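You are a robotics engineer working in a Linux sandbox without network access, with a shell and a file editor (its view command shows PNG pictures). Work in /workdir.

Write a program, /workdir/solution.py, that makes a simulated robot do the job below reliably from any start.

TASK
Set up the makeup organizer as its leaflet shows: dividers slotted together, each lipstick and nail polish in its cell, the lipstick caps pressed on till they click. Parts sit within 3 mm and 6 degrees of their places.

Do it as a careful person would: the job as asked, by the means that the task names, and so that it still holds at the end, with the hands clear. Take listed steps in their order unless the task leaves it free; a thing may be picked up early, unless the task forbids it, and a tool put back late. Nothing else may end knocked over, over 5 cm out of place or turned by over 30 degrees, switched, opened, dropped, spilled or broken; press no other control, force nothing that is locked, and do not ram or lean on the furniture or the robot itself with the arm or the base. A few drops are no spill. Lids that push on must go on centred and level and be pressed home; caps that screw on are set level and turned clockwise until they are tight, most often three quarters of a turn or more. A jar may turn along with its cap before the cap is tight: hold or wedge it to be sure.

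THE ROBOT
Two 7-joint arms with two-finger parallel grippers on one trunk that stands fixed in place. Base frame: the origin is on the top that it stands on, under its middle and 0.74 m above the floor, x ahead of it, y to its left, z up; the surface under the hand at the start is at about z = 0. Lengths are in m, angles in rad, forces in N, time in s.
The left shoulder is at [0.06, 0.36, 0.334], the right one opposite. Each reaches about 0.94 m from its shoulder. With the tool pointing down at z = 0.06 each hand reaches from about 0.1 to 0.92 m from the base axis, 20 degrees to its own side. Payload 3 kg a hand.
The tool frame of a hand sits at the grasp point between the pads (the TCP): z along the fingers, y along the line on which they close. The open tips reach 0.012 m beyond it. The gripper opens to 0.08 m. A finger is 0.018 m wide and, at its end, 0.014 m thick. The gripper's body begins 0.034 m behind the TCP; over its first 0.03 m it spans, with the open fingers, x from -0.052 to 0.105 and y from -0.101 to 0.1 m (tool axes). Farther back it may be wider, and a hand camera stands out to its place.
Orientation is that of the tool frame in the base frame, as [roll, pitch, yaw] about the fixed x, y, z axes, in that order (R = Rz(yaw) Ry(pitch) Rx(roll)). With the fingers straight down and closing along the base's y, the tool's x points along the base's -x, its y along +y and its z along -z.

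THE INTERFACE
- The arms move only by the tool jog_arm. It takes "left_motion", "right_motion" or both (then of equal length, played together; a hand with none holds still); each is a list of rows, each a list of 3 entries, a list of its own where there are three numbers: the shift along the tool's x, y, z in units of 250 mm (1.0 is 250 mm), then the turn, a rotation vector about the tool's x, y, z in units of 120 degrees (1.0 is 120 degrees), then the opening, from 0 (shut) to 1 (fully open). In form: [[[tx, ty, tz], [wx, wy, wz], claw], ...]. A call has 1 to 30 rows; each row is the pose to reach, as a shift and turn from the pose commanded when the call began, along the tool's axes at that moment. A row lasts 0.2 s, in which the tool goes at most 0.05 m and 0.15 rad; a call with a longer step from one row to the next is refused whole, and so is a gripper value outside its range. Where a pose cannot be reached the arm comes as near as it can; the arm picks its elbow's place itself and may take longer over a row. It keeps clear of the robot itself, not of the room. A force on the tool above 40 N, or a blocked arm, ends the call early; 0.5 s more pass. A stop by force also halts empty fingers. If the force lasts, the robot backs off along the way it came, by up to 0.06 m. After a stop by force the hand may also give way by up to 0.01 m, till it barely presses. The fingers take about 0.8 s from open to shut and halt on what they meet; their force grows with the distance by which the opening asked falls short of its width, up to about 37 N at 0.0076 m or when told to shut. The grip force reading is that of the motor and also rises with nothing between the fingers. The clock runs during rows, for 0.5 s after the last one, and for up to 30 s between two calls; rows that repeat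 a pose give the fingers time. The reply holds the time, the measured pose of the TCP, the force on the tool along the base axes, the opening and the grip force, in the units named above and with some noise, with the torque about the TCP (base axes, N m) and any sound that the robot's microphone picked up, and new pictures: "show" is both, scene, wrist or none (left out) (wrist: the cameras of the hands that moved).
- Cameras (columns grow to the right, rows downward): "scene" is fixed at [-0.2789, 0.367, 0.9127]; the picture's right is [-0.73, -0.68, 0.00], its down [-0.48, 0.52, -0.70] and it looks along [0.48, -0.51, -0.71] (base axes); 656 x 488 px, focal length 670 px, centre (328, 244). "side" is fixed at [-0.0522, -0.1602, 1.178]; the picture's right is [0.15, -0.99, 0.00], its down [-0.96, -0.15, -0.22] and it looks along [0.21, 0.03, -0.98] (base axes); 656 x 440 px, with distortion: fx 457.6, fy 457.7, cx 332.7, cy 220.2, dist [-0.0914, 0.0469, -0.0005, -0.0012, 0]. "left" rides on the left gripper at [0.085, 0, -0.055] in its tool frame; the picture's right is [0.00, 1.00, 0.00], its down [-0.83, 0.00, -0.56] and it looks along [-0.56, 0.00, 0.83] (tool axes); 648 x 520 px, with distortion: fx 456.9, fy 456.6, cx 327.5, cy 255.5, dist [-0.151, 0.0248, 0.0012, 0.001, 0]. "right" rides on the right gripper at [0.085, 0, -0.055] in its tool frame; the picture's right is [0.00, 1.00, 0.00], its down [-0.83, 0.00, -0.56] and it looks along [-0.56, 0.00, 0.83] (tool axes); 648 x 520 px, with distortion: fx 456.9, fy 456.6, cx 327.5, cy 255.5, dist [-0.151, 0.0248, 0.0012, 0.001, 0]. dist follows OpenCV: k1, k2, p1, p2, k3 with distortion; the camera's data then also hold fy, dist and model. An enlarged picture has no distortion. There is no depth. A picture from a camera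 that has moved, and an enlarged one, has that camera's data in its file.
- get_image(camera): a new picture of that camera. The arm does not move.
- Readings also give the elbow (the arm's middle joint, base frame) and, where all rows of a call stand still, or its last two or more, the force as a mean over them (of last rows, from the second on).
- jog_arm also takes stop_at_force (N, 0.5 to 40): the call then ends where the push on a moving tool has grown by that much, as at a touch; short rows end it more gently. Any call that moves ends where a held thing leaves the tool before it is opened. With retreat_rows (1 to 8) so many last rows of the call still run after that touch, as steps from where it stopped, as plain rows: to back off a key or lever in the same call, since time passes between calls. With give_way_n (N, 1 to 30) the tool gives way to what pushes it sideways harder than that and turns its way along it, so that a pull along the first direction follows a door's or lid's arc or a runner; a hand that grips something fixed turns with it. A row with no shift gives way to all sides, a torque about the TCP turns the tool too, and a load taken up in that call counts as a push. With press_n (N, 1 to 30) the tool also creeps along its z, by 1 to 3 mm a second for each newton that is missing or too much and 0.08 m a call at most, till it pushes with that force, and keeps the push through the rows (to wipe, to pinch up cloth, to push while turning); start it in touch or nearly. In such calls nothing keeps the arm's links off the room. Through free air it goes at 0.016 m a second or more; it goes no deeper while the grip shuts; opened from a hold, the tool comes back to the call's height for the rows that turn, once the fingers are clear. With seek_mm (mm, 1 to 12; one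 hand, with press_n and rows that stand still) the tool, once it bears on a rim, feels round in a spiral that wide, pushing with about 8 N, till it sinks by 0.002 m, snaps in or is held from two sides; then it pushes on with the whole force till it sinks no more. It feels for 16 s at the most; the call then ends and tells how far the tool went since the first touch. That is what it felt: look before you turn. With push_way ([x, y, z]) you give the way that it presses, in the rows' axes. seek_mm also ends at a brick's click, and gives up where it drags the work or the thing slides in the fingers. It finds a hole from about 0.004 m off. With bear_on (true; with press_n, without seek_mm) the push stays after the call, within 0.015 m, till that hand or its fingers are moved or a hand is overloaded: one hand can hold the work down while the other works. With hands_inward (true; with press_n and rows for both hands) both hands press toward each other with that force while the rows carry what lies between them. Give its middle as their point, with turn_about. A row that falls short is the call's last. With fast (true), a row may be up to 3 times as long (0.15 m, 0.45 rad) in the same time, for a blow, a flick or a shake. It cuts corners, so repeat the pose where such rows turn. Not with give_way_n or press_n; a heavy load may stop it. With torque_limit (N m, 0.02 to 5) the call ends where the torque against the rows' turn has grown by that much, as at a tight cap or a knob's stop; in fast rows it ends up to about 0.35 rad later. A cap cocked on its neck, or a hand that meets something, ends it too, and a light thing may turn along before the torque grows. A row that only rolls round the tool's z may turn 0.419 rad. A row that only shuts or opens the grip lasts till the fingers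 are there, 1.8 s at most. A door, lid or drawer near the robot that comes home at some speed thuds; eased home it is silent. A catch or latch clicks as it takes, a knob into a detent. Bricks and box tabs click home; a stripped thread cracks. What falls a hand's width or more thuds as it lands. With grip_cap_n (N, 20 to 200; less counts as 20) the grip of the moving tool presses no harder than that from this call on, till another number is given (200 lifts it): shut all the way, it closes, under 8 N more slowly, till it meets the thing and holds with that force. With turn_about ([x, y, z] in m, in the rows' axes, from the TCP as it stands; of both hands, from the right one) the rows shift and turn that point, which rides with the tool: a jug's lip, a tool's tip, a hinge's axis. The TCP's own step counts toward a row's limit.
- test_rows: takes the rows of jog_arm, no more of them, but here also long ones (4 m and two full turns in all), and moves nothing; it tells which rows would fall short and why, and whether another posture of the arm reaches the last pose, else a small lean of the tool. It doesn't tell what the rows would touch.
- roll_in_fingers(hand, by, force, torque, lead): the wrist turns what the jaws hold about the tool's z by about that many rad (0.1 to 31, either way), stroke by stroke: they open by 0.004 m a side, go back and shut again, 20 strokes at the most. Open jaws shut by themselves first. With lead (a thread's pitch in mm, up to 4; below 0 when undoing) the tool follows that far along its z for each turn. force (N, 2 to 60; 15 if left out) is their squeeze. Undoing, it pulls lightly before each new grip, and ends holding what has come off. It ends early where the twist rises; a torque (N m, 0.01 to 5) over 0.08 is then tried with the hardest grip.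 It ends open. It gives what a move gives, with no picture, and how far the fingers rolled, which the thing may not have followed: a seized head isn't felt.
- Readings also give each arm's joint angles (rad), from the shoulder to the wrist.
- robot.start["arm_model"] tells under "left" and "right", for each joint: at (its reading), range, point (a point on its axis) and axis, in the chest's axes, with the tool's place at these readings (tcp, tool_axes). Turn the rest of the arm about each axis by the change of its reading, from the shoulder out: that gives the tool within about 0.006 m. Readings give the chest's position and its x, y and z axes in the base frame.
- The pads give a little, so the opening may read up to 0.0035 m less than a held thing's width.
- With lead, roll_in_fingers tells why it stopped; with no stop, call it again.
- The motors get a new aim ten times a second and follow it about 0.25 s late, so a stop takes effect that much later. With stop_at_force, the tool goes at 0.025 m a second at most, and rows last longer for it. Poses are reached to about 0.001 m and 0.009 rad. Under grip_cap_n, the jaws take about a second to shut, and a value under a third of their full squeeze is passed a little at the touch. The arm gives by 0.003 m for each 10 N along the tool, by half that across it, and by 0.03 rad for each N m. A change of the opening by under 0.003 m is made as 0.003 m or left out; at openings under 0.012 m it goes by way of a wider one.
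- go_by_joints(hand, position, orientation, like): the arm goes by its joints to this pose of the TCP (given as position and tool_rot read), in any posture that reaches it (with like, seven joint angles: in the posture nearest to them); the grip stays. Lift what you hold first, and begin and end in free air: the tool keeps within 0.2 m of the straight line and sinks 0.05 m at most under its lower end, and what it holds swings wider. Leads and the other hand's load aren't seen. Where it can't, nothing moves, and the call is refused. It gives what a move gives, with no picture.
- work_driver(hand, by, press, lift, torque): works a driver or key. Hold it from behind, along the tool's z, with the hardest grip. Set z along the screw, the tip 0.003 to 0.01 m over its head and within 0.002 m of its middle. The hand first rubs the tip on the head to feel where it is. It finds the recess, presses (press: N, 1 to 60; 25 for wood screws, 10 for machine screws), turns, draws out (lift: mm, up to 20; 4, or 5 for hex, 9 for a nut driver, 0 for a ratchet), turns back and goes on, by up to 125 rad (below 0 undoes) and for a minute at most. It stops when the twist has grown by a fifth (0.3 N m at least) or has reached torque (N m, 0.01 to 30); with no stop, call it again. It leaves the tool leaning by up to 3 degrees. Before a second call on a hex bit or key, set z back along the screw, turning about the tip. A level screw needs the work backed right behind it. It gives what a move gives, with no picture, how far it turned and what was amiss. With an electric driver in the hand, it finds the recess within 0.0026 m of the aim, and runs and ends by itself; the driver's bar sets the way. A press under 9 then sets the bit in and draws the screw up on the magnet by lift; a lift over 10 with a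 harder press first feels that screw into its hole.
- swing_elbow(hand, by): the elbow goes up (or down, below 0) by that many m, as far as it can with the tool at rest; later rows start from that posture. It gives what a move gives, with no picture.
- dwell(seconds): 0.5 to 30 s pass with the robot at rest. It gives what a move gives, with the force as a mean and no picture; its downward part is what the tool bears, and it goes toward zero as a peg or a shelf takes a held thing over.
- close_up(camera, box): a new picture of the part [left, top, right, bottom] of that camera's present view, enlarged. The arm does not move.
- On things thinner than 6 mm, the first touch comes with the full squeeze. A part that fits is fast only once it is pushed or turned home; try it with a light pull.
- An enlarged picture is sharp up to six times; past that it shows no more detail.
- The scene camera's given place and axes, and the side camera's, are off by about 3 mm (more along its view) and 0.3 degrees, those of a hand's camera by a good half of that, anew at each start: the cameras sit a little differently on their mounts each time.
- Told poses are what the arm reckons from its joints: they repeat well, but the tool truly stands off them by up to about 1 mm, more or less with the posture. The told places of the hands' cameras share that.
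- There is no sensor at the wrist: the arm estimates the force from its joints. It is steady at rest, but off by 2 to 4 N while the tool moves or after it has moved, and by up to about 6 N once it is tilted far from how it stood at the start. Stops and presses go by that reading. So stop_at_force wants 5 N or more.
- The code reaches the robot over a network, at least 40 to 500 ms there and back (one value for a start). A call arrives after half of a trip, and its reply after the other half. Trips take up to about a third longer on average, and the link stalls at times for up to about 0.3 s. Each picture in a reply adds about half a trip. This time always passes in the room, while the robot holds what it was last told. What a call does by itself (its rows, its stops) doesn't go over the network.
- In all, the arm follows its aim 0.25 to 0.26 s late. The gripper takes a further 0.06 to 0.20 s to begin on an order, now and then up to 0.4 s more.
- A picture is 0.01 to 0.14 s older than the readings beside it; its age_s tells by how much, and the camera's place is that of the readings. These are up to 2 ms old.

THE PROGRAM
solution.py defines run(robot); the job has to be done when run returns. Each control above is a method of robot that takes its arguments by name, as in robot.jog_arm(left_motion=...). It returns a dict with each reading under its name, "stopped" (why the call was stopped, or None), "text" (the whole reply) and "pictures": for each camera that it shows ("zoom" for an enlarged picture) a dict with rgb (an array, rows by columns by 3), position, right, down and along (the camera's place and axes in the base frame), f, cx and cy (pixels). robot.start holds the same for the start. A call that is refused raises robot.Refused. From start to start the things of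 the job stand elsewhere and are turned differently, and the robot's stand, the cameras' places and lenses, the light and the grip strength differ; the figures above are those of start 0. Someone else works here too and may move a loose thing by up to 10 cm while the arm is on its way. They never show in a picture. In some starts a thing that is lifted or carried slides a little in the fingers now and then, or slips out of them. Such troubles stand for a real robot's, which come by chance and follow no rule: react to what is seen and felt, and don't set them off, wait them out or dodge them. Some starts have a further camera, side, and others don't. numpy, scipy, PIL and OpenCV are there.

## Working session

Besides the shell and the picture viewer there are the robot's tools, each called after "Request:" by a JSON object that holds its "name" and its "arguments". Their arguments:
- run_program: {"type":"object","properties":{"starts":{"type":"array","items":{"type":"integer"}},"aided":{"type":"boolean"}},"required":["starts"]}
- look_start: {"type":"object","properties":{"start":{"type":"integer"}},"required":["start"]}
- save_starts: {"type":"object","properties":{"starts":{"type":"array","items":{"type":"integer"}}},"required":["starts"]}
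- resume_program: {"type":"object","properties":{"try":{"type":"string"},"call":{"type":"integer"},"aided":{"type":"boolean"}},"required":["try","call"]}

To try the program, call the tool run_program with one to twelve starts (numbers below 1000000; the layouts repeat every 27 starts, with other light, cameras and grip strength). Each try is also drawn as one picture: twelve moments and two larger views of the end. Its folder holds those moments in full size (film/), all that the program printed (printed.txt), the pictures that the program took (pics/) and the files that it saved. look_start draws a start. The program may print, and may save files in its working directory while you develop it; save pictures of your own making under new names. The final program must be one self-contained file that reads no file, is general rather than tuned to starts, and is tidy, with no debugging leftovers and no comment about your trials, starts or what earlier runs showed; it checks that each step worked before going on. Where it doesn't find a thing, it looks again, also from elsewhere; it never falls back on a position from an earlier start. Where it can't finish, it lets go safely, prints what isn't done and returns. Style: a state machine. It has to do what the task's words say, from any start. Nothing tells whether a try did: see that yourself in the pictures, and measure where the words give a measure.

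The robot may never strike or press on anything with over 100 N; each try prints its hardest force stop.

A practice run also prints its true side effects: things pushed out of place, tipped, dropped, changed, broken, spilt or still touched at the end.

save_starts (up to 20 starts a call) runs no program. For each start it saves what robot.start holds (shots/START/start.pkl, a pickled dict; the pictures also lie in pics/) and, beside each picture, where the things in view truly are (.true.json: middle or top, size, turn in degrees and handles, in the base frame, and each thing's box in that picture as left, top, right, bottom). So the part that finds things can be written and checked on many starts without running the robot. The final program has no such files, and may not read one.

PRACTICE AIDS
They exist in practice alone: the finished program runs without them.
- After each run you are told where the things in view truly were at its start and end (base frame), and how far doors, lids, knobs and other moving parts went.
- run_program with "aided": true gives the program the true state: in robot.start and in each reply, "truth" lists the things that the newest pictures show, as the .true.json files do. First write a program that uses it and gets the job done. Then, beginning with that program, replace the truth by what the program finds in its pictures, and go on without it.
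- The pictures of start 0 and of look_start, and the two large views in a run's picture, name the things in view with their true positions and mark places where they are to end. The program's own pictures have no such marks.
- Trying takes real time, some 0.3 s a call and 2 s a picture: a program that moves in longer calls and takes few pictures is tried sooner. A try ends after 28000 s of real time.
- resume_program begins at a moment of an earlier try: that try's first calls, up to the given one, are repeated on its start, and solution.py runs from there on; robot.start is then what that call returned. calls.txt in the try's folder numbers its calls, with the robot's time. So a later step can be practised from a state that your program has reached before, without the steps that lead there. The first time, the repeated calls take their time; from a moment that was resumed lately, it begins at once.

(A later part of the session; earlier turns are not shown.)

```bash
cd /workdir/dev; cat src/f_find.py
```

```text
# ---------------------------------------------------------------- finding the things

ON_TABLE = (4 * MM, 4 * MM, 0.6 * MM, 0.2 * DEG, 0.2 * DEG, 4 * DEG)
IN_TRAY = (0.45 * MM, 0.45 * MM, 0.3 * MM, 0.2 * DEG, 0.2 * DEG, 0.7 * DEG)
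PROPPED = (1 * MM, 0.4 * MM, 1.5 * MM, 0.3 * DEG, 2 * DEG, 0.5 * DEG)
FALLEN = np.repeat([3 * MM, 5 * DEG], 3)
SEATED = (2 * MM, 2 * MM, 1 * MM, 0.2 * DEG, 0.2 * DEG, 2 * DEG)
UNCALIBRATED = np.repeat([5 * MM, 1 * DEG], 3)
CLEAR_LIKENESS, FAIR_LIKENESS, POOR_LIKENESS = 0.6, 0.33, 0.1
SHARP_FIT, FAIR_FIT, LEAST_FALLEN_FIT = 0.72, 0.42, 0.75
IN_HAND = (0.3 * MM, 0.4 * MM, 0.3 * MM, 0.3 * DEG, 0.25 * DEG)
SLID = (2.5 * MM, 0.4 * MM, 2.5 * MM, 0.3 * DEG, 0.3 * DEG)
SWUNG = (1 * MM, 0.4 * MM, 1 * MM, 0.3 * DEG, 1 * DEG)
LEAST_SLIDE = 2 * MM
# How a held thing may have moved: how unlikely that is, the slide down and across, and the swing.
SLIPS = sorted((0.012 * (slide + abs(across)) + 0.006 * abs(swing), slide * MM, across * MM, swing * DEG)
               for slide in (0, 2.5, 5, 7.5, 10, 13, 16) for across in (0, -2.5, 2.5, -5, 5)
               for swing in (0, -3, 3, -6, 6, -10, 10, -15, 15, -20, 20) if abs(across) < 5 or not swing)
WORK_SPACE = ((-0.45, -0.85), (0.69, 0.9))
WALL_MARGIN = 10 * MM
RACK_SLOTS = [shift(y=y * MM, z=SEAT[RACK]) for y in (60, 20, -20, -60)]


def showing(thing, views):
    """The views that hold some of a thing, those with the most of it first."""
    counts = [view.shows(thing.skin[::7]).sum() for view in views]
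    return [views[k] for k in np.argsort(counts, kind="stable")[::-1] if counts[k]]


class Table:
    """Everything on the table, kept up to date with the pictures."""

    def __init__(self):
        self.low, self.high = np.array(WORK_SPACE)
        self.leaflet, self.tray, self.rack = Thing(LEAFLET), Thing(TRAY), Thing(RACK)
        dividers = [Thing(LONG), Thing(SHORT), Thing(SHORT), Thing(SHORT)]
        for divider, slot in zip(dividers, RACK_SLOTS):
            divider.base, divider.local = self.rack, slot
        self.parts = dividers + [Thing(kind, None if kind == CAP else colour)
                                 for kind in (POLISH, LIPSTICK, CAP) for colour in COLOURS]

    @property
    def things(self):
        return [self.leaflet, self.tray, self.rack] + self.parts

    def known(self, *but):
        return [thing for thing in self.things if thing.pose is not None and thing not in but]

    def lost(self):
        return [thing for thing in self.things if thing.local is None]

    def riders(self, base):
        return [thing for thing in self.parts if thing.base is base]

    def strays(self):
        """The parts that are seen to first: loose dividers, and whatever has fallen onto the tray."""
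        return [part for part in self.parts if part.base is None and (
            part.is_divider or self.tray.distance(part.skin * (1, 1, 0) + 0.01 * UP).min() == 0)]

    def inside(self, points):
        """How far points are from the edge of the work space."""
        return np.minimum(points[..., :2] - self.low, self.high - points[..., :2]).min(-1)

    def find_wall(self, views):
        """Let the work space reach as far ahead as the mat does, which ends at the wall."""
        xs, ys = np.arange(0.55, 0.9, 2 * MM), np.arange(-0.75, 0.5, 0.02)
        points, votes = np.array([(x, y, 0) for x in xs for y in ys]), 0
        for view in views:
            bare = view.shows(points) & (cast_all(self.known(), view.eye, unit(points - view.eye))[1] == MAT)
            votes += (bare * (view.share(MAT, view.project(points)) - 0.5)).reshape(len(xs), -1).sum(1)
        if np.sum(votes) and np.cumsum(votes).max() > 50:
            self.high[X] = xs[np.cumsum(votes).argmax()] - WALL_MARGIN

    def update(self, views):
        """Check all that is believed against new views, and look for what has been moved or has come into view."""
        unseen = [thing for thing in self.known() if thing.base is None and not self.review(thing, views)]
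        for thing in self.lost():
            if thing.last_seen is None or thing.kind in SEAT:
                self.find(thing, views)
        for thing in unseen:
            if thing in self.parts:
                self.find_moved(thing, views)

    def review(self, thing, views):
        """Follow a thing that is not quite where it was, or give it up for lost. Tells whether it was seen.

        Only views from above count, since walls that are seen from low down take on the colour of the mat.
        """
        views = [view for view in showing(thing, views) if unit(view.eye - thing.middle)[Z] > 0.3]
        likeness, sights = judge(thing, views, self.known(thing))
        if sights < 0.4:
            return sights > 0.1 and likeness > FAIR_LIKENESS
        if likeness < FAIR_LIKENESS:
            believed = thing.pose
            better, sights = self.settle(thing, views, 8 * MM)
            if better < max(FAIR_LIKENESS, likeness + 0.15) or sights < 0.4:
                thing.pose = believed
                if likeness < POOR_LIKENESS and thing is not self.leaflet:
                    thing.lose()
        return thing.pose is not None

    def measure(self, thing, views):
        """Measure a thing that rests near its believed pose. Tells the share of its edges that were found."""
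        thing.level()
        start, others, best = thing.pose, self.known(thing), (0.0, 0.0, thing.pose)
        if thing.base is self.tray and views:
            support = fit_edges(thing, views, others, IN_TRAY, reach=1 * MM)
            thing.pose = thing.pose if thing.is_round else start
            best = (support + 0.15, support, thing.pose)
            if thing.is_divider or support > (0.62 if thing.is_round else 0.5):
                return support
        reach = max(2.5 * MM, 0.04 * thing.shape.radius)
        for x, y in ((0, 0), (0, 1), (0, -1), (1, 0), (-1, 0)) if views else ():
            thing.pose = shift(*rot(Z, heading(start[:3, X])) @ (x * reach, y * reach, 0)) @ start
            support = fit_edges(thing, views, others, ON_TABLE, reach=reach)
            best = max(best, (support - 0.04 * abs(x + y), support, thing.pose), key=lambda fit: fit[0])
            if best[0] > SHARP_FIT:
                break
        _, support, thing.pose = best
        return support

    def measure_held(self, thing, view):
        """Measure how a thing sits in the fingers, where it may have slid or swung. Tells how sharp the fit is."""
        tool, others, hold = thing.base.pose, self.known(thing), thing.hold
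        frame = tool @ turn(Y, math.atan2(hold[X, Z], hold[Z, Z]))
        down = -tool[Z, :3] * (1, 0, 1)
        hangs = thing.stands and thing.kind in (LIPSTICK, POLISH)

        def fit(start, spread, reach):
            thing.local = start
            spin = (0.4 if thing.is_divider else 2) * DEG
            return fit_edges(thing, [view], others, (*spread, spin), frame, reach), thing.local

        support, steady = fit(hold, IN_HAND, 1 * MM)
        best = (support + 0.08, support, steady)
        support, local = fit(steady, SLID, 1 * MM)
        if norm((local - hold)[::2, 3]) > LEAST_SLIDE and support > best[1] - 0.03 and not thing.is_divider:
            best = (support, support, local)
        for doubt, slide, across, swing in SLIPS if thing.is_divider or best[1] < SHARP_FIT else ():
            if best[0] < 0.88 - doubt and not (hangs and swing):
                move = shift(*down * slide + np.cross(down, (0, across, 0))) @ turn(Y, swing)
                support, local = fit(move @ hold, SWUNG if swing or thing.is_divider else SLID, 1.5 * MM)
                best = max(best, (support - doubt, support, local), key=lambda option: option[0])
        _, support, thing.local = best
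        if thing.local is not steady:
            thing.hold = thing.local
        return support

    def measure_seating(self, divider, seat, views):
        """Find from side views how high each end of a divider stands over its seat. Tells how sharp the fit is."""
        others, half = self.known(divider), divider.shape.bounds[1, X]
        divider.pose = seat
        support = fit_edges(divider, views, others, IN_TRAY, reach=1 * MM)
        best = (support + 0.1, support, seat)
        for first, second in itertools.product(np.arange(0, 29, 4) * MM, repeat=2):
            if best[0] > 0.85:
                break
            divider.pose = seat @ shift(z=(first + second) / 2) @ turn(Y, math.asin((first - second) / (2 * half)))
            support = fit_edges(divider, views, others, PROPPED, divider.pose, 1.5 * MM)
            best = max(best, (support, support, divider.pose), key=lambda fit: fit[0])
        _, support, divider.pose = best
        return support

    def find_mouth(self, cap, view):
        """Turn a cap's pose the right way round: its open end is a dark disc in a bright ring."""
        length = cap.shape.bounds[1, Z]
        facing = unit(view.eye - cap.middle) @ cap.pose[:3, Z]
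        rings = apply(cap.pose @ shift(z=length * (facing > 0)),
                      np.multiply.outer((2 * MM, 4 * MM, 6 * MM, 10.3 * MM), rot(Z, CIRCLE)[..., X]))
        ways = rings[-1] - view.eye
        in_sight = view.shows(rings[-1]) & (cast_all(self.known(cap), view.eye, unit(ways))[0] > norm(ways) - 3 * MM)
        if abs(facing) > 0.35 and in_sight.mean() > 0.8:
            light = sample(view.tones, view.project(rings))[..., 0] ** 2
            if (np.median(light[:-1]) < 0.62 * np.median(light[-1])) == (facing > 0):
                cap.pose = cap.pose @ shift(z=length) @ turn(Y, math.pi)
            cap.examined = True

    def find_front(self, holder, views):
        """Turn the pose of the tray or the rack the right way round, by its label, its slots and what is in it."""
        riders = self.riders(holder)
        whole, others, fits = holder.with_riders(riders), self.known(holder, *riders), []
        for pose in holder.spun((0, 180)):
            fits.append([0, pose])
            for view in showing(holder, views):
                whole.pose = pose
                fits[-1][0] += fit_edges(whole, [view], others, UNCALIBRATED, reach=5 * MM)
        holder.pose = max(fits, key=lambda fit: fit[0])[1]

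    def settle(self, thing, views, reach):
        """Measure a thing that may be some way from its believed pose, and judge the result."""
        others = self.known(thing)
        spins = [0] if thing.is_round and thing.stands else [0, -4, 4, -8, 8]
        match_colours(thing, views[:3], others, thing.spun(spins), shift_grid(reach, 4))
        self.measure(thing, views)
        return judge(thing, views, others)

    def find(self, thing, views):
        if thing is self.leaflet:
            return self.find_leaflet(views)
        whole = thing.with_riders(self.riders(thing)) if self.riders(thing) else thing
        thing.pose = self.search(whole, thing.resting_poses(), views, self.patches(thing, views), FAIR_LIKENESS)
        if thing.pose is not None and thing.kind in SEAT:
            if thing.last_seen is None or self.parts[0].base is thing is self.rack:
                self.find_front(thing, views)
            else:
                thing.pose = max(thing.spun((0, 180)), key=lambda pose: pose[:3, X] @ thing.last_seen[:3, X])
        thing.examined = False
        return thing.pose is not None

    def find_moved(self, thing, views):
        """Look for a part near where it is believed to be or was last seen."""
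        believed = thing.pose
        thing.last_seen = thing.last_seen if believed is None else believed
        middle = apply(thing.last_seen, thing.shape.middle)
        patches = [patch for patch in self.patches(thing, views) if norm(patch[0] - middle) < 0.13]
        thing.pose = None
        found = self.search(thing, thing.resting_poses(), views, patches, 0.5)
        thing.pose = believed if found is None else found
        thing.examined &= found is None

    def find_fallen(self, thing, views, near, seats):
        """Look for a part near a point in views from several sides.

        It may lie in any way, also on other things but not through them, or stand: on the mat or in one of the seats.
        """
        others, middle = self.known(), shift(*thing.shape.middle)
        balls = np.concatenate([other.balls() for other in others])

        def fit(pose, is_seat=False):
            thing.pose = pose
            support = fit_edges(thing, views, others, SEATED if is_seat else FALLEN, reach=3 * MM)
            likeness, sights = judge(thing, views, others)
            odds = 0.15 if is_seat else -0.3 * (thing.gap_to(thing.pose, balls) < -6.5 * MM)
            return (support + likeness / 2 + odds) * (sights > 0.5), thing.pose

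        def best():
            return max(fits, key=lambda option: option[0])

        fits = [fit(pose) for pose in likely_poses(thing, views, others, near)[:12]]
        if fits and thing.is_divider:
            fits += [fit(best()[1] @ middle @ turn(axis, math.pi) @ inverse(middle)) for axis in (X, Y, Z)]
        if fits:
            pose = best()[1]
            spot = shift(*(pose @ middle)[:2, 3])
            seats = seats + [spot @ thing.set_down(turn(Z, heading(pose[:3, X])))]
        fits += [fit(seat, True) for seat in seats]
        thing.pose = best()[1] if fits and best()[0] > LEAST_FALLEN_FIT else None
        thing.examined = False
        if thing.pose is not None:
            thing.level()

    def find_leaflet(self, views):
        leaflet = self.leaflet
        leaflet.pose = shift(0.5, 0, 0) @ turn(Y, 30 * DEG)
        for reach, count, turns in ((0.3, 12, (-10, 0, 10)), (0.03, 5, range(-9, 10, 3)), (0.006, 3, (-1, 0, 1))):
            match_colours(leaflet, views, [], leaflet.spun(turns), shift_grid(reach, count), 25)
        fit_edges(leaflet, views, [], ON_TABLE, reach=8 * MM)
        likeness, sights = judge(leaflet, views, [])
        if likeness < FAIR_LIKENESS or sights < 0.3:
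            leaflet.pose = None
        return leaflet.pose is not None

    def patches(self, thing, views):
        """Places on the mat with a thing's colour and no known thing to account for it, the widest first."""
        material, stride, found = thing.shape.materials[0], 3, []
        alike = [other for other in self.known() if other.kind in (LEAFLET, RACK, LONG, SHORT)
                 or material in other.shape.materials or material == DARK_WOOD
                 or (material == WOOD and other is not self.tray)]
        for view in views:
            coloured = view.shares[material][::stride, ::stride] > 128
            mask = np.zeros(coloured.shape, np.uint8)
            rows, columns = np.nonzero(coloured & view.region_for(thing)[::stride, ::stride])
            pixels = np.column_stack([columns, rows]) * stride
            for offset in ((0, 0), (4, 4), (-4, -4), (4, -4), (-4, 4)):
                pixels = pixels[cast_all(alike, view.eye, view.rays(pixels + offset))[1] == MAT]
            mask[pixels[:, 1] // stride, pixels[:, 0] // stride] = 1
            mask = cv2.morphologyEx(mask, cv2.MORPH_CLOSE, np.ones((3, 3)))
            _, _, stats, centres = cv2.connectedComponentsWithStats(mask)
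            places = view.at_height(centres[1:] * stride, min(thing.shape.middle[Z], 0.025))
            areas = stats[1:, cv2.CC_STAT_AREA] * (stride * view.pixel_size(places)) ** 2
            found += [(area, place, view) for area, place in zip(areas / thing.shape.radius ** 2, places)
                      if 0.04 < area < 8 and self.inside(place) > 0]
        return [patch[1:] for patch in sorted(found, key=lambda patch: -patch[0])]

    def search(self, thing, poses, views, patches, least):
        """The pose near one of the patches at which the thing agrees best with the views, or None."""
        others, radius = self.known(), thing.shape.radius
        best = (least, None)
        for place, view in patches[:5]:
            seeing = [view] + [other for other in views if other is not view and other.shows(place)[0]]
            match_colours(thing, seeing[:2], others, [shift(*place[:2]) @ pose for pose in poses],
                          shift_grid(0.55 * radius, 6), 25 if radius < 0.06 else 41)
            likeness, sights = self.settle(thing, seeing, 0.12 * radius)
            if likeness > best[0] and sights > 0.55:
                best = (likeness, thing.pose)
                if likeness > CLEAR_LIKENESS:
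                    break
        thing.pose = None
        return best[1]


MOUNT_SPREAD = np.repeat([2 * MM, 0.3 * DEG], 3)
POSTURE_SPREAD = np.repeat([0.35 * MM, 0.06 * DEG], 3)


def calibrate(arm, views, table):
    """Work out from views of the tray how a camera sits on its hand. Tells how far the views disagree."""
    tray, others = table.tray, table.known(table.tray)
    tray.level()
    for reach in (5 * MM, 2 * MM):
        start, frame = tray.pose, shift(*tray.middle)
        weights = np.concatenate([MOUNT_SPREAD, (0.01, 0.01, 0.4 * MM, 0.1 * DEG, 0.1 * DEG, 5 * DEG)]) ** -2
        normal, push = np.diag(weights), -weights * np.r_[twist_between(np.eye(4), arm.mount_error), np.zeros(6)]
        sightings = []
        for view in views:
            tray.pose = start
            if fit_edges(tray, [view], others, UNCALIBRATED, reach=reach) > 0.4:
                seen = twist_between(frame, tray.pose @ inverse(start) @ frame)
                weight = np.linalg.inv(tray.covariance + np.diag(POSTURE_SPREAD ** 2))
                slope = np.hstack([-adjoint(inverse(frame) @ view.pose), np.eye(6)])
                normal, push = normal + slope.T @ weight @ slope, push + slope.T @ weight @ seen
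                sightings.append((slope, seen))
        errors = np.linalg.solve(normal, push)
        arm.mount_error = arm.mount_error @ twist_pose(errors[:6])
        tray.pose = frame @ twist_pose(errors[6:]) @ inverse(frame) @ start
    if len(sightings) < max(4, len(views) - 1):
        return np.inf
    return max(norm((slope @ errors - seen)[:2]) for slope, seen in sightings)
```

```bash
cd /workdir/dev; cat dbg.py lg; ./lg 033_start164 300 430 | cut -c1-220 | head -120
```

```text
# ---- dev only
import pickle, time as _time, os, sys as _sys, builtins as _b, traceback as _tb
np.set_printoptions(precision=3, suppress=True, linewidth=200)
_LOG=open('log.txt','w',buffering=1); _T0=_time.time()
def log(*a): _b.print(*a,file=_LOG)
def print(*a): log('>>',*a); (_b.print(*a) if str(a[0]).startswith(('setback','not done','END')) else None)
def short(r): return ' | '.join(l for l in r['text'].split('\n') if not l.startswith(('left_','right_','chest','time','left joints','right joints','truth','stops so far')))[:260]
def _mm(v): return '['+' '.join('%.1f'%(x*1e3) for x in v)+']'
def _tw(t): return _mm(t[:3])+'('+' '.join('%.2f'%(x/DEG) for x in t[3:])+')'
class Spy:
    def __init__(s, robot):
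        s.r=robot; s.start=robot.start; s.Refused=robot.Refused; s.n=0; s.last=robot.start; s.truth=robot.start.get('truth'); s.tag=''; s.pic=None
    def __getattr__(s, name):
        def f(**kw):
            s.flush()
            try: r=getattr(s.r,name)(**kw)
            except s.Refused as e:
                log('  REFUSED',name,e); raise
            s.n+=1
            if r.get('truth'): s.truth=r['truth']
            if 'time' in r and name not in('get_image','close_up'):
                s.last=r
                h=kw.get('hand') or ('left' if 'left_motion' in kw else 'right')
                extra=short(r)
                if extra or r['stopped'] or (name=='jog_arm' and s.tag not in('survey','calibrate')):
                    log('    #%d %.1f %s %s p%s F%s gap %.1f/%.0f %s'%(s.n,r['time'],name[:3],h[0],_mm(r[h+'_position']),r[h+'_ft_force'],r[h+'_finger_gap']*1e3,r[h+'_grasp_force'],extra))
            for c,p in r.get('pictures',{}).items():
                d={k:v for k,v in p.items() if k!='rgb'}
                d['png']=cv2.imencode('.png',p['rgb'][:,:,::-1])[1]
                d['camera']=kw.get('camera');d['truth']=r.get('truth');d['tag']=s.tag
                d['state']={k:v for k,v in s.last.items() if k.startswith(('left_','right_'))}
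                d['n']=s.n; d['before']=s.model(); s.pic=d; log('    #%d picture'%s.n)
            return r
        return f
    def model(s):
        J=s.job; A=J.all; idx=lambda b: None if b is None else b.name if isinstance(b,Arm) else A.index(b); cp=lambda m: None if m is None else m.copy()
        return dict(high=J.table.high.copy(),things=[(idx(t.base),cp(t.local),dict(mouth=t.examined,kind=t.kind,hold=cp(t.hold),last_seen=cp(t.last_seen),gone=t not in J.table.things)) for t in A],
            arms={a.name:(a.mount_error.copy(),a.mat_tint,a.held_gap,a.opening) for a in J.driver.arms},
            job=dict(place=J.place and J.places.index(J.place),arm=J.arm and J.arm.name,grasp=J.grasp and tuple(J.grasp._replace(thing=idx(J.grasp.thing))),
                     target=J.target and (J.target.cost,J.target.arm.name,J.target.pose,J.target.joints,J.target.way),aims={a.name:a.aim for a in J.driver.arms},cal={a.name:a.calibrated for a in J.driver.arms}))
    def flush(s):
        if s.pic: s.pic['after']=s.model(); pickle.dump(s.pic,open('p%04d.pkl'%s.pic['n'],'wb')); s.pic=None
def _vs_truth(th):
    c=[t for t in (SPY.truth or []) if t['name']==(th.name.replace('capped ','') if th.kind!=TRAY else 'makeup organizer')]
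    if not c or th.pose is None: return ''
    mid=th.middle if th.kind!=CAPPED else apply(th.pose,(0,0,0.0325)); t=min(c,key=lambda t:norm(mid-t['centre']))
    return ' vs truth %s tilt %.0f/%s'%(_mm(mid-t['centre']),math.acos(min(1,th.pose[2,2]))/DEG,t.get('tilt'))
_lose=Thing.lose
def _lose2(s): log('      LOST',s.name); _lose(s)
Thing.lose=_lose2
_find=Table.find
def _find2(s,t,v):
    r=_find(s,t,v)
    if r and SPY.tag!='survey': log('      FOUND',t.name,_mm(t.middle),'up',t.pose[2,:3],_vs_truth(t))
    return r
Table.find=_find2
class Stop(BaseException): pass
def _wrap(name):
    f=getattr(Job,name)
    def g(s):
        SPY.tag=name
        log('%s #%d [%.0fs] %s'%(name.upper(),SPY.n,SPY.last['time'],'%s %s tilt %.0f'%(s.grasp.thing.name,s.arm.name,tilt(s.target.pose)/DEG) if name in('approach','insert','set_down') else ''))
        SPY.flush(); pickle.dump(dict(state=name,model=SPY.model(),readings={k:v for k,v in SPY.last.items() if k.startswith(('left_','right_'))},start={k:v for k,v in SPY.start.items() if k in('arm_model','chest position')}),open('s%04d.pkl'%SPY.n,'wb'))
        HOOK(s,name)
        return f(s)
    g.__name__=name; setattr(Job,name,g)
for _n in STATES if 'STATES' in globals() else 'survey calibrate search choose approach take carry insert set_down check press recover finish inspect examine give_up check_seating draw_out'.split():
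    if hasattr(Job,_n): _wrap(_n)
def HOOK(job,name):
    if job.setbacks.total()>=LIMIT: raise Stop
LIMIT=20; RESUME=None
def _load(T,A,arms,m):
    T.high=m.get('high',T.high)
    for n,a in arms.items(): a.mount_error,a.mat_tint,a.held_gap,a.opening=m['arms'][n]
    for t,(b,l,c) in zip(A,m['things']):
        t.base=None if b is None else arms[b] if isinstance(b,str) else A[b]; t.local=l
        if isinstance(b,str): arms[b].load=t
        if isinstance(c,dict):
            t.become(c['kind']); t.examined=c.get('mouth',False); t.hold=c['hold']; t.last_seen=c['last_seen']
            if c['gone']: T.parts.remove(t)
def _resume(J,R):
    m=R['model']; arms={a.name:a for a in J.driver.arms}; _load(J.table,J.all,arms,m); j=m['job']
    J.place=None if j['place'] is None else J.places[j['place']]; J.arm=arms.get(j['arm'])
    if j['grasp']: J.grasp=Grasp(*j['grasp']); J.grasp=J.grasp._replace(thing=J.all[J.grasp.thing])
    if j['target']: t=j['target']; J.target=Reach(t[0],arms[t[1]],t[2],t[3],t[4] if len(t)>4 else UP)
    for n,a in arms.items(): a.aim=j['aims'][n]; a.calibrated=j['cal'][n]
    J.survey=getattr(J,R['state'])
_mh=Table.measure_held
def _mh2(s,th,v):
    global QUIET
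    h=th.hold; QUIET=True; r=_mh(s,th,v); QUIET=False; t=twist_between(np.eye(4),th.local@inverse(h))
    log('      held %s s=%.2f %s%s%s'%(th.name,r,_tw(t),_vs_truth(th),' SLIP'*(th.hold is not h))); return r
Table.measure_held=_mh2
_me=Table.measure
def _me2(s,th,vs):
    p=th.pose; m=th.middle; r=_me(s,th,vs)
    if vs and SPY.tag not in('survey','calibrate') and _sys._getframe(1).f_code.co_name!='settle':
        log('      fit %s s=%.2f d%s(%.1f)%s'%(th.name,r,_mm(th.middle-m),Rotation.from_matrix(th.pose[:3,:3]@p[:3,:3].T).as_rotvec()[2]/DEG,_vs_truth(th)))
    return r
Table.measure=_me2
_ms=Table.measure_seating
def _ms2(s,th,seat,vs):
    r=_ms(s,th,seat,vs); log('      seating %s s=%.2f %s%s'%(th.name,r,_tw(twist_between(seat,th.pose)),_vs_truth(th))); return r
Table.measure_seating=_ms2
_cal=calibrate
def calibrate(arm,views,table):
    r=_cal(arm,views,table); log('      cal',arm.name,len(views),'%.2f'%(r*1e3),_tw(twist_between(np.eye(4),arm.mount_error))); return r
_gbj=Driver.go_by_joints
def _gbj2(s,arm,j):
    r=_gbj(s,arm,j)
    if not r: log('      go_by_joints missed',arm.name,j,arm.joints-j,s.reply['stopped'])
    return r
Driver.go_by_joints=_gbj2
def run(robot):
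    global SPY
    SPY=Spy(robot)
    if RESUME: SPY.start={**SPY.start,**RESUME['start']}; SPY.n=RESUME['n']
    job=SPY.job=Job(SPY); job.all=job.table.things
    if RESUME: _resume(job,RESUME)
    try: job.run()
    except Stop: print('END stopped by dev hook')
    except Exception: log(_tb.format_exc()); print('END crash',_tb.format_exc()[-300:])
    SPY.flush(); print('END t=%.0f real=%.0f setbacks=%d'%(SPY.last['time'],_time.time()-_T0,job.setbacks.total()))
    log('FINAL',[(pl.name,[round(x,1) for x in np.array(pl.miss(pl.occupant()))/(MM,DEG)]) for pl in job.places if pl.occupant()])
#!/usr/bin/env python3
# lg RUN a b [regex]: log lines between calls a and b
import sys,re
run,a,b=sys.argv[1],int(sys.argv[2]),int(sys.argv[3]); rx=sys.argv[4] if len(sys.argv)>4 else '.'
n=0
for l in open('/workdir/runs/%s/log.txt'%run):
    m=re.search(r'#(\d+)',l)
    if m: n=int(m.group(1))
    if a<=n<=b and re.search(rx,l) and not l.rstrip().endswith('picture'): print(('' if m else '%d '%n)+l.strip().replace('lipstick cap','cap').replace(' vs truth',' vs')[:170])
303 fit red lipstick s=0.75 d[-0.2 1.1 -0.6](-0.0) vs [0.3 -0.3 -0.8] tilt 0/0
304 fit red lipstick s=0.80 d[-0.1 0.2 0.2](0.0) vs [0.2 -0.1 -0.7] tilt 0/0
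#305 594.3 jog r p[376.8 -434.2 138.4] F[1.3, -2.4, -0.8] gap 35.3/0
#306 598.2 jog r p[377.1 -434.1 90.5] F[0.4, -0.3, -0.8] gap 35.3/0
307 fit red lipstick s=0.75 d[0.4 -0.3 -0.1](-0.0) vs [0.6 -0.4 -0.8] tilt 0/0
308 fit red lipstick s=0.79 d[0.0 0.1 0.2](0.0) vs [0.6 -0.3 -0.6] tilt 0/0
#309 600.3 jog r p[377.1 -434.1 90.4] F[0.5, -0.2, -0.9] gap 35.3/0
TAKE #309 [600s]
#310 603.7 jog r p[378.2 -434.6 52.5] F[0.1, -1.3, -2.2] gap 35.3/0
#311 605.5 jog r p[378.2 -434.6 52.6] F[0.2, -1.2, -2.1] gap 16.7/31
#312 608.2 jog r p[377.1 -434.6 82.4] F[-0.1, -0.5, -3.5] gap 16.7/31
#313 609.8 jog r p[377.2 -433.8 137.7] F[1.6, -1.9, -5.6] gap 16.7/31
CARRY #313 [610s]
315 held red lipstick s=0.82 [-0.1 0.1 -0.1](-0.01 -0.08 0.02) vs [0.7 0.4 -0.5] tilt 0/0
INSERT #317 [615s] red lipstick right tilt 12
#318 616.0 jog r p[314.9 -136.0 146.9] F[1.1, -0.9, -3.1] gap 16.7/31
318 >> dev drop red lipstick insert [6.1 -29.4 -0.0]
318 LOST red lipstick
#319 617.8 jog r p[314.8 -135.8 146.9] F[1.3, -0.9, -2.8] gap 27.9/0 heard: thud
319 >> setback: dev drop lipstick
RECOVER #319 [618s]
CHOOSE #319 [618s]
SEARCH #319 [618s]
321 LOST cap
331 FALLEN red lipstick ('[-192.2 4.4 12.9]', 'up', array([ 0.995, -0.102,  0.   ]), ' vs [-0.2 -0.1 0.0] tilt 90/90')
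337 FALLEN cap None
405 >> setback: not found: cap
RECOVER #405 [773s]
CHOOSE #405 [773s]
SEARCH #405 [773s]
420 FALLEN cap ('[-217.8 -158.1 12.9]', 'up', array([ 0.884, -0.468,  0.   ]), ' vs [0.6 -1.0 0.0] tilt 90/90')
CHOOSE #420 [802s]
APPROACH #420 [802s] red lipstick left tilt 34
#421 820.0 jog l p[310.4 -231.4 195.9] F[0.9, 1.4, 1.0] gap 48.0/0
425 fit red lipstick s=0.73 d[-0.8 -0.1 -0.1](0.0) vs [-1.0 -0.2 -0.1] tilt 90/90
426 fit red lipstick s=0.80 d[-0.2 -0.0 -0.0](-0.5) vs [-1.2 -0.2 -0.1] tilt 90/90
426 fit purple nail polish s=0.73 d[2.4 -0.9 0.3](1.9) vs [-1.2 2.1 -0.3] tilt 0/0
#427 830.5 jog l p[260.3 -226.1 102.0] F[1.3, 1.6, -0.2] gap 48.0/0
#428 834.7 jog l p[260.0 -226.4 52.4] F[2.1, -0.6, -0.3] gap 48.0/0
429 fit red lipstick s=0.73 d[-0.1 0.6 -0.1](0.1) vs [-1.3 0.4 -0.2] tilt 90/90
430 fit red lipstick s=0.77 d[0.2 -0.4 0.2](0.0) vs [-1.0 -0.0 -0.0] tilt 90/90
```

```bash
cd /workdir/dev; cat exp11.py; ./lg 033_start164 430 2000 'setback|LOST|FALLEN|FOUND|APPROACH|EXAMINE|dev|SEARCH|END|INSERT|SET_DOWN|fit cap' | cut -c1-200 | head -120
```

```text
_S={}
def HOOK(job,name):
    if not _S:
        r=_S['r']=np.random.default_rng(int(SPY.start['pictures']['scene']['rgb'].sum()))
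        _S['plan']={k:int(r.integers(1,5)) for k in (LIPSTICK,CAP,POLISH)}; _S['n']=collections.Counter(); _S['from']=None
    if max(job.setbacks.values(),default=0)>=5 or job.setbacks.total()>20: raise Stop
    if name=='carry': _S['from']=job.arm.aim[:3,3].copy()
    if name=='insert':
        arm=job.arm; th=arm.load; r=_S['r']; _S['n'][th.kind]+=1
        if _S['n'][th.kind]==_S['plan'].get(th.kind):
            d=unit((_S['from']-arm.aim[:3,3])*(1,1,0))*r.choice([0,0.015,0.03,0.05,0.07])
            job.driver.jog(arm,shift(*d)@arm.aim,FAST)
            log('>> dev drop',th.name,name,_mm(d))
            arm.load=None; th.lose(); job.driver.set_opening(arm,job.grasp.width+0.01)
            raise Setback('dev drop '+th.kind)
_ff=Table.find_fallen
def _ff2(s,t,v,n,x):
    _ff(s,t,v,n,x); log('      FALLEN',t.name,None if t.pose is None else (_mm(apply(inverse(s.tray.pose),t.middle)),'up',t.pose[2,:3],_vs_truth(t)))
Table.find_fallen=_ff2
SET_DOWN #442 [858s] red lipstick left tilt 56
APPROACH #451 [874s] red lipstick left tilt 0
INSERT #469 [912s] red lipstick left tilt 0
APPROACH #483 [939s] pink lipstick left tilt 25
INSERT #503 [981s] pink lipstick left tilt 25
APPROACH #517 [1008s] orange lipstick right tilt 0
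INSERT #537 [1052s] orange lipstick right tilt 0
APPROACH #551 [1076s] purple lipstick right tilt 60
INSERT #571 [1119s] purple lipstick right tilt 60
EXAMINE #585 [1143s]
EXAMINE #594 [1160s]
EXAMINE #602 [1178s]
EXAMINE #609 [1192s]
APPROACH #611 [1194s] cap right tilt 46
INSERT #633 [1244s] cap right tilt 44
634 >> dev drop cap insert [-2.0 -14.9 -0.0]
634 LOST cap
635 >> setback: dev drop cap
SEARCH #635 [1247s]
648 FALLEN cap ('[-171.3 -18.7 12.3]', 'up', array([-0.982,  0.188,  0.   ]), ' vs [-0.5 -0.3 0.0] tilt 90/90')
EXAMINE #648 [1274s]
APPROACH #650 [1282s] cap right tilt 38
663 >> setback: the cap could not be seen
APPROACH #665 [1320s] cap left tilt 38
673 >> setback: things near the cap have moved
EXAMINE #675 [1351s]
APPROACH #677 [1354s] cap left tilt 46
INSERT #695 [1393s] cap left tilt 44
APPROACH #729 [1452s] cap left tilt 38
737 >> setback: the cap could not be seen
APPROACH #739 [1479s] cap right tilt 38
752 >> setback: the cap could not be seen
APPROACH #754 [1515s] cap right tilt 46
760 >> setback: the cap could not be seen
762 LOST cap
SEARCH #762 [1537s]
765 LOST cap
776 FALLEN cap ('[-171.2 -19.3 12.3]', 'up', array([-1.   , -0.013, -0.   ]), ' vs [0.4 -0.5 0.0] tilt 90/90')
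791 FALLEN cap None
854 >> setback: not found: cap
SEARCH #854 [1722s]
875 FALLEN cap None
931 >> setback: not found: cap
SEARCH #931 [1864s]
947 FALLEN cap None
994 FALLEN cap None
1032 FALLEN cap None
1042 >> setback: not found: cap
SEARCH #1042 [2049s]
1062 FALLEN cap None
1114 >> setback: not found: cap
1114 >> END stopped by dev hook
1114 >> END t=2175 real=2518 setbacks=14
```

```bash
cd /workdir/dev; cat src/e_see.py
```

```text
# ---------------------------------------------------------------- pictures

# The hue in degrees, the saturation and the brightness of each material, all against the green mat.
PALETTE = {
    RED: ((-10, 10), (0.3, 9), (-9, 9)),
    PINK: ((14, 35), (0.3, 1.2), (-1.3, 9)),
    ORANGE: ((-55, -15), (0.36, 9), (-1.5, 9)),
    PURPLE: ((41, 76), (0.2, 9), (-9, 9)),
    GOLD: ((-84, -55), (0.3, 9), (-9, 9)),
    BLACK: ((-200, 200), (-9, 0.55), (-9, -0.85)),
    WOOD: ((-50, -14), (0.26, 0.95), (-9, 0.3)),
    DARK_WOOD: ((-35, 20), (0.15, 0.5), (-9, -0.25)),
    WHITE: ((-15, 50), (0.055, 0.25), (-0.75, 9)),
    LABEL: ((8, 36), (0.15, 0.55), (-9, -0.4))}
# A finger's tip and its root: from and to where they reach out from the pad and along the tool, and half their width.
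FINGER_PARTS = np.array([(0, 16, -8, 10.6, 8.8), (4, 28, -40, -6, 11.5)]) * MM


def between(values, bounds, softness):
    return np.clip(np.minimum(values - bounds[0], bounds[1] - values) / softness + 0.5, 0, 1)


def sample(image, pixels, method=cv2.INTER_LINEAR):
    """The values of an image at pixels; beyond its edges they are zero."""
    flat = np.clip(pixels.reshape(-1, 2), -10, 2000).astype(np.float32)
    padded = np.zeros((math.ceil(len(flat) / 1024) * 1024 or 1024, 2), np.float32)
    padded[:len(flat)] = flat
    values = cv2.remap(image, padded.reshape(-1, 1024, 2), None, method, borderMode=cv2.BORDER_CONSTANT)
    return values.reshape(len(padded), -1)[:len(flat)].reshape(pixels.shape[:-1] + image.shape[2:])


class View:
    """A picture from a hand's camera.

    The camera's place is reckoned from the tool's, so that what it sees and where the hand goes agree.
    For each pixel, `free` tells how far the sight is not blocked by the robot itself.
    """

    FAR = 20.0

    def __init__(self, data, arm, robot_balls):
        self.arm, self.tool = arm, arm.pose
        self.focal = np.array([data["f"], data.get("fy") or data["f"]])
        self.centre = np.array([data["cx"], data["cy"]])
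        self.distortion = np.zeros(5) if data.get("dist") is None else np.array(data["dist"], float)
        smooth = cv2.GaussianBlur(np.ascontiguousarray(data["rgb"]).astype(np.float32), (0, 0), 0.7) + 8
        light = smooth.mean(2, keepdims=True)
        self.tones = np.sqrt(np.concatenate([light, 9 * smooth * 80 / light], 2))
        self.size = np.array(smooth.shape[1::-1])
        self.free = np.full(smooth.shape[:2], self.FAR, np.float32)
        self.hide_balls(robot_balls)
        self.hide_fingers(arm.gap, 3 * MM if arm.load is None else 0)
        cv2.rectangle(self.free, (0, 0), self.size - 1, 0, 5)
        self.shares = self.sort_colours(np.log(smooth))

    def mat_tint(self, tints):
        """The mat's colour in this picture. A camera learns it from the table just in front of the robot."""
        rows, columns = np.nonzero(self.free[::6, ::6] == self.FAR)
        few = tints[6 * rows, 6 * columns]
        if self.arm.mat_tint is None:
            ground = self.at_height(6 * np.column_stack([columns, rows]), 0)
            self.arm.mat_tint = np.median(few[(abs(ground[:, X] - 0.27) < 0.17) & (abs(ground[:, Y]) < 0.6)], 0)
        green = few[norm(few[:, :2] - self.arm.mat_tint[:2]) < 0.04]
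        return np.median(green, 0) if len(green) > 200 else self.arm.mat_tint

    def sort_colours(self, logs):
        """For each material, from 0 to 255, whether a pixel has its colour."""
        tints = np.dstack([logs[..., 0] - logs[..., 1], logs[..., 2] - logs[..., 1], logs.mean(2)])
        red, blue, light = cv2.split(tints - self.mat_tint(tints))
        hue, saturation = np.degrees(np.arctan2(blue, red)), np.hypot(red, blue)
        shares = {material: between(hue, hues, 5) * between(saturation, strengths, 0.04) * between(light, lights, 0.2)
                  for material, (hues, strengths, lights) in PALETTE.items()}
        shares[MAT] = between(saturation, (-9, 0.05), 0.03) * between(light, (-1.1, 9), 0.3)
        return {material: (255 * share).astype(np.uint8) for material, share in shares.items()}

    def share(self, material, pixels):
        return sample(self.shares[material], pixels) / np.float32(255)

    def over_mat(self):
        """Which pixels lie within the convex hull of the mat and show nothing of the robot."""
        clear = self.free == self.FAR
        green = cv2.erode(((self.shares[MAT] > 200) & clear).astype(np.uint8), np.ones((5, 5)))
        _, labels, stats, _ = cv2.connectedComponentsWithStats(green)
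        hull = ((stats[:, cv2.CC_STAT_AREA] > 1500)[labels] & (green > 0)).astype(np.uint8)
        if hull.any():
            cv2.fillConvexPoly(hull, cv2.convexHull(cv2.findNonZero(hull)), 1)
        return clear & (hull > 0)

    def region_for(self, thing):
        """The pixels in which to look for a thing. Only a cap may roll off the mat."""
        return self.free == self.FAR if thing.kind == CAP else self.over_mat

    def is_free(self, pixels, distances):
        return sample(self.free, pixels, cv2.INTER_NEAREST) > distances

    def shows(self, points):
        points = np.atleast_2d(points)
        return self.is_free(self.project(points), norm(points - self.eye))

    @property
    def pose(self):
        return self.tool @ CAMERA_MOUNT @ self.arm.mount_error

    @property
    def eye(self):
        return self.pose[:3, 3]

    def project(self, points):
        pose = self.pose
        local = (points - pose[:3, 3]) @ pose[:3, :3]
        flat = local[..., :2] / np.maximum(local[..., 2:], 1e-3)
        x, y = flat[..., 0], flat[..., 1]
        k1, k2, p1, p2, k3 = self.distortion
        square = x * x + y * y
        held = np.minimum(square, 1.5)
        scale = 1 + held * (k1 + held * (k2 + held * k3))
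        bent = np.stack([x * scale + 2 * p1 * x * y + p2 * (square + 2 * x * x),
                         y * scale + p1 * (square + 2 * y * y) + 2 * p2 * x * y], -1)
        return np.where((square < 4)[..., None], bent, 10 * flat) * self.focal + self.centre

    def rays(self, pixels):
        flat = ((np.asarray(pixels, float) - self.centre) / self.focal).reshape(-1, 1, 2)
        if self.distortion.any() and len(flat):
            flat = cv2.undistortPointsIter(flat, np.eye(3), self.distortion, None, None, (1, 8, 0))
        return unit(np.column_stack([flat[:, 0], np.ones(len(flat))])) @ self.pose[:3, :3].T

    def at_height(self, pixels, height):
        rays = self.rays(pixels)
        return self.eye + rays * ((height - self.eye[Z]) / np.minimum(rays[:, Z], -1e-3))[:, None]

    def pixel_size(self, point):
        return norm(point - self.eye) / self.focal[0]

    def hide(self, points, distance=0.0):
        outline = cv2.convexHull(np.clip(self.project(points), -5000, 5000).round().astype(np.int32))
        cv2.fillConvexPoly(self.free, outline, distance)

    def hide_balls(self, balls):
        pose = self.pose
        rim = rot(Z, np.arange(10) * math.pi / 5)[..., X] @ pose[:3, :3].T
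        balls = balls[(balls[:, :3] - pose[:3, 3]) @ pose[:3, Z] > balls[:, 3] + 0.03]
        distances = norm(balls[:, :3] - pose[:3, 3]) - balls[:, 3]
        for k in np.argsort(-distances):
            self.hide(balls[k, :3] + rim * balls[k, 3] * 1.1, distances[k])

    def hide_fingers(self, gap, margin):
        for side, (inner, outer, low, high, half) in itertools.product((-1, 1), FINGER_PARTS):
            box = [(-half - margin, side * (gap / 2 + inner - margin), low - margin),
                   (half + margin, side * (gap / 2 + outer + margin), high + margin)]
            self.hide(apply(self.tool, box_corners(np.array([box]))))


COARSE_PIXEL, SWELLING = 0.22 * MM, 0.12 * MM


class Outline:
    """The edges of a thing that a view shows, each with how the picture changes across it."""

    STEP = 0.5

    def __init__(self, thing, view, others, reach):
        self.view = view
        eye = view.eye
        pixel = view.pixel_size(thing.middle)
        points, directions, insets = thing.shape.edges(apply(inverse(thing.pose), eye),
                                                       max(4 * pixel, thing.shape.radius / 50))
        placed = apply(thing.pose, points)
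        pixels = view.project(placed)
        along = view.project(apply(thing.pose, points + 1e-4 * directions)) - pixels
        keep = view.shows(placed) & (norm(along) > 0.25e-4 / pixel)
        points, placed, pixels, along = (points + insets)[keep], placed[keep], pixels[keep], along[keep]
        things, normals = [thing] + others, unit(along)[:, ::-1] * (1, -1)
        visible = cast_all(things, eye, unit(placed - eye))[0] > norm(placed - eye) - 0.4 * MM
        (depth, material, face), (depth_after, material_after, face_after) = (
            cast_all(things, eye, view.rays(pixels + side * 0.2 * normals)) for side in (-1, 1))
        steps_back = abs(depth - depth_after) > 2 * MM
        keep = visible & ((material != material_after) | (face != face_after) | steps_back)
        self.points, self.normals = points[keep], normals[keep]
        self.pixels = view.project(apply(thing.pose, self.points))
        self.swelling = (np.sign(depth_after - depth) * steps_back)[keep] / pixel
        self.trust = min(1, pixel / COARSE_PIXEL) ** 3 / 4
        self.leeway = max(0.75, 0.18 * MM / pixel)
        self.offsets = np.arange(-round(reach) - 2, round(reach) + 2.1, self.STEP)
        self.strength = self.edge_strength(norm(placed[keep] - eye))

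    def edge_strength(self, distances):
        along = self.normals[:, ::-1] * (1, -1)
        steps = np.concatenate([self.offsets[:1] - self.STEP, self.offsets, self.offsets[-1:] + self.STEP])
        line = self.pixels[:, None] + steps[:, None] * self.normals[:, None]
        tones = sum(sample(self.view.tones, line + k * along[:, None]) for k in (-1.5, 0, 1.5)) / 3
        change = norm(tones[:, 2:] - tones[:, :-2]) * self.view.is_free(line[:, 1:-1], distances[:, None])
        return change ** 2 / (change.max(1, keepdims=True) ** 2 + 0.35 ** 2)

    def travel(self, pose):
        """How far each point lies along its normal with the thing at another pose, in pixels."""
        return ((self.view.project(apply(pose, self.points)) - self.pixels) * self.normals).sum(1)

    def pull(self, travel, width):
        """For each point, the way to the edge near it and how much that edge counts."""
        away = self.offsets - travel[:, None]
        weights = self.strength ** 1.5 * np.exp(-0.5 * (away / width) ** 2)
        total = weights.sum(1) + 1e-9
        return (weights * away).sum(1) / total, total / (total + 0.3)

    def support(self, travel):
        """For each point, from 0 to 1, whether the picture has an edge right there."""
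        return (self.strength * (abs(self.offsets - travel[:, None]) <= self.leeway)).max(1)


def fit_edges(thing, views, others, spread, frame=None, reach=2.5 * MM):
    """Move a thing till its edges lie on those in the views, and tell the share of them that do.

    The spread says how far it may be off along and about the frame's axes. A seventh number lets the whole outline
    swell or shrink a little, so that its blur is not taken for distance. The thing keeps how sure the six are.
    """
    frame = shift(*thing.middle) if frame is None else frame
    start = inverse(frame) @ thing.pose
    spread, twist = np.append(spread, SWELLING), np.zeros(6)
    pixel = min(view.pixel_size(thing.middle) for view in views)
    for search in (max(reach / pixel, 3), 3):
        outlines = [Outline(thing, view, others, search * pixel / view.pixel_size(thing.middle)) for view in views]
        outlines = [outline for outline in outlines if len(outline.points) > 5]
        if not outlines:
            return 0.0
        nudged = [frame @ twist_pose(twist + step) @ start for step in 1e-5 * np.eye(6)]
        slopes = [np.column_stack([outline.travel(pose) / 1e-5 for pose in nudged] + [outline.swelling])
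                  for outline in outlines]
        change = np.zeros(7)
        for width in np.repeat(np.geomspace(search / 2, 1.0, 6), 3):
            information, push = np.diag(spread ** -2), -(np.append(twist, 0) + change) / spread ** 2
            for outline, slope in zip(outlines, slopes):
                way, weight = outline.pull(slope @ change, width)
                weighted = slope.T * weight * outline.trust
                information += weighted @ slope
                push += weighted @ way
            change += np.linalg.solve(information, push) * min(2.0, 1 + 1 / width ** 2)
        twist += change[:6]
        thing.pose = frame @ twist_pose(twist) @ start
    thing.covariance = np.linalg.inv(information)[:6, :6]
    support = np.concatenate([outline.support(slope @ change) for outline, slope in zip(outlines, slopes)])
    upright = np.concatenate([abs(outline.normals[:, X]) > 0.7 for outline in outlines])
    weights = np.where(upright, *(min(1, 16 / max(1, these.sum())) for these in (upright, ~upright)))
    return support @ weights / max(8, weights.sum())


class Likeness:
    """How much better a view's colours agree with a thing than with what lies behind it."""

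    def __init__(self, thing, view, others, grid):
        self.view, self.main = view, thing.shape.materials[0]
        eye, middle = view.eye, thing.middle
        sideways = unit(np.cross(middle - eye, (0.8, 0.6, 0)))
        steps = np.linspace(-1.2, 1.2, grid) * thing.shape.radius
        points = middle + steps[:, None, None] * sideways + steps[:, None] * unit(np.cross(middle - eye, sideways))
        rays = unit(points - eye).reshape(-1, 3)
        depth, materials, _ = thing.cast(eye, rays)
        inside = np.isfinite(depth)
        around = cv2.erode(np.minimum(depth, 9).reshape(grid, grid), np.ones((grid // 20 * 2 + 1,) * 2)).ravel()
        keep = around < 9
        rays, inside, materials = rays[keep], inside[keep], materials[keep]
        depth = np.where(inside, depth[keep], around[keep])
        depth_behind, behind, _ = cast_all(others, eye, rays)
        stands_out = (behind != materials) & ~((behind == DARK_WOOD) & (materials == WOOD))
        keep = np.where(inside, (depth < depth_behind + 1 * MM) & stands_out, behind == MAT)
        self.whole = max(1, inside.sum())
        self.points = (eye + rays * depth[:, None])[keep]
        self.materials, self.behind = np.where(inside, materials, -1)[keep], behind[keep]

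    def scores(self, shifts=np.zeros((1, 3))):
        """For each shift of the thing, the evidence for it and the most that there could be."""
        view = self.view
        points = self.points + shifts[:, None]
        pixels = view.project(points)
        shown = view.is_free(pixels, norm(points - view.eye))
        evidence = np.zeros(shown.shape)
        for material, behind in set(zip(self.materials, self.behind)):
            these = (self.materials == material) & (self.behind == behind)
            if material < 0:
                evidence[:, these] = -view.share(self.main, pixels[:, these])
            else:
                own = view.share(material, pixels[:, these])
                bare = np.maximum(view.share(MAT, pixels[:, these]), view.share(behind, pixels[:, these]))
                evidence[:, these] = 0.1 + 0.9 * own - 1.1 * (1 - own) * bare
        return (evidence * shown).sum(1), shown[:, self.materials >= 0].sum(1)


def judge(thing, views, others):
    """How well the views agree with a thing, from -1 to 1, and how many whole sights of it they add up to."""
    evidence = possible = sights = 0
    for view in views:
        likeness = Likeness(thing, view, others, 51)
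        scores, most = likeness.scores(shift_grid(2.5 * view.pixel_size(thing.middle), 1))
        best = scores.argmax()
        evidence += scores[best]
        possible += most[best]
        sights += most[best] / likeness.whole
    return evidence / max(1, possible), sights


def shift_grid(reach, count):
    steps = np.linspace(-reach, reach, 2 * count + 1)
    return np.array([(x, y, 0) for x in steps for y in steps])


def match_colours(thing, views, others, poses, shifts, grid=41):
    """Put a thing at the best of these poses, each tried with all the shifts."""
    best = (-np.inf, thing.pose)
    for thing.pose in poses:
        scores = sum(Likeness(thing, view, others, grid).scores(shifts)[0] for view in views) - norm(shifts)
        if scores.max() > best[0]:
            best = (scores.max(), shift(*shifts[scores.argmax()]) @ thing.pose)
    thing.pose = best[1]


class Traces:
    """Where a view shows colours that the known things do not account for, and where it shows just those things."""

    STRIDE = 2

    def __init__(self, view, others, region):
        self.view, part = view, np.s_[::self.STRIDE, ::self.STRIDE]
        rows, columns = np.indices(view.free.shape)
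        self.shape = rows[part].shape
        self.rays = view.rays(np.column_stack([columns[part].ravel(), rows[part].ravel()]))
        depth, behind, face = cast_all(others, view.eye, self.rays)
        printed = np.isin(face // 3, [index for index, other in enumerate(others) if other.kind == LEAFLET])
        shares = np.array([view.shares[material][part].ravel() for material in range(len(view.shares))]) / 255
        bare = np.maximum(shares[MAT], shares[behind, np.arange(len(behind))])
        self.evidence = shares * (region[part].ravel() & ~printed) - bare
        self.depth = np.minimum(depth, view.free[part].ravel())

    def spots(self, material, count, random):
        """Points in space at which something of this material might be."""
        mask = ((self.evidence[material] > 0.5) & (self.depth > 0.05)).reshape(self.shape)
        pixels = np.flatnonzero(cv2.erode(mask.astype(np.uint8), np.ones((2, 2))))
        pixels = random.choice(pixels, count) if len(pixels) else pixels
        distances = self.depth[pixels] - 0.08 * random.random(len(pixels)) ** 2
        return self.view.eye + self.rays[pixels] * distances[:, None]

    def scores(self, points, normals, materials):
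        """For each set of surface points, how well it agrees with the view."""
        pixels = np.clip(self.view.project(points), 0, self.view.size - 1).astype(int) // self.STRIDE
        index, ways = pixels[..., 1] * self.shape[1] + pixels[..., 0], self.view.eye - points
        facing = np.maximum((unit(ways) * normals).sum(-1), 0) * (norm(ways) < self.depth[index] + 2 * MM)
        return (self.evidence[materials, index] * facing).mean(-1)


def likely_poses(thing, views, others, near):
    """The poses near a point that best account for the colours in the views, however the thing is tilted."""
    random, traces = np.random.default_rng(0), [Traces(view, others, view.region_for(thing)) for view in views]
    points, normals, materials = thing.shape.facets
    points = points - thing.shape.middle

    def scores(places, turns, count):
        spread = points[:count] @ turns.transpose(0, 2, 1)
        places[:, Z] = np.maximum(places[:, Z], -spread[..., Z].min(1))
        facing = normals[:count] @ turns.transpose(0, 2, 1)
        return sum(trace.scores(places[:, None] + spread, facing, materials[:count]) for trace in traces)

    spots = np.concatenate([trace.spots(thing.shape.materials[0], 12000, random) for trace in traces])
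    spots = spots[norm(spots - near) < thing.shape.radius + 0.1][:12000]
    if not len(spots):
        return []
    turns = Rotation.from_quat(random.normal(size=(len(spots), 4))).as_matrix()
    anchors = random.choice(points[materials == thing.shape.materials[0]], len(spots))
    places = spots - (turns @ anchors[..., None])[..., 0]
    best = scores(places, turns, 60)
    for step in np.linspace(0, 1, 40):
        keep = np.argsort(-best)[:round(800 * 0.03 ** step)]
        places, turns, size, count = places[keep], turns[keep], 0.1 ** step, round(80 * 5 ** step)
        moves = random.normal(size=(len(keep), 8, 6)) * random.random((len(keep), 8, 6)) * size
        moves[:, 0] = 0
        places = (places[:, None] + 20 * MM * moves[..., :3]).reshape(-1, 3)
        turns = np.repeat(turns, 8, 0) @ Rotation.from_rotvec(0.7 * moves[..., 3:].reshape(-1, 3)).as_matrix()
        best = scores(places, turns, count)
        keep = best.reshape(-1, 8).argmax(1) + np.arange(0, len(best), 8)
        places, turns, best = places[keep], turns[keep], best[keep]
    return [make_pose(places[k], turns[k]) @ shift(*-thing.shape.middle) for k in np.argsort(-best)]
```

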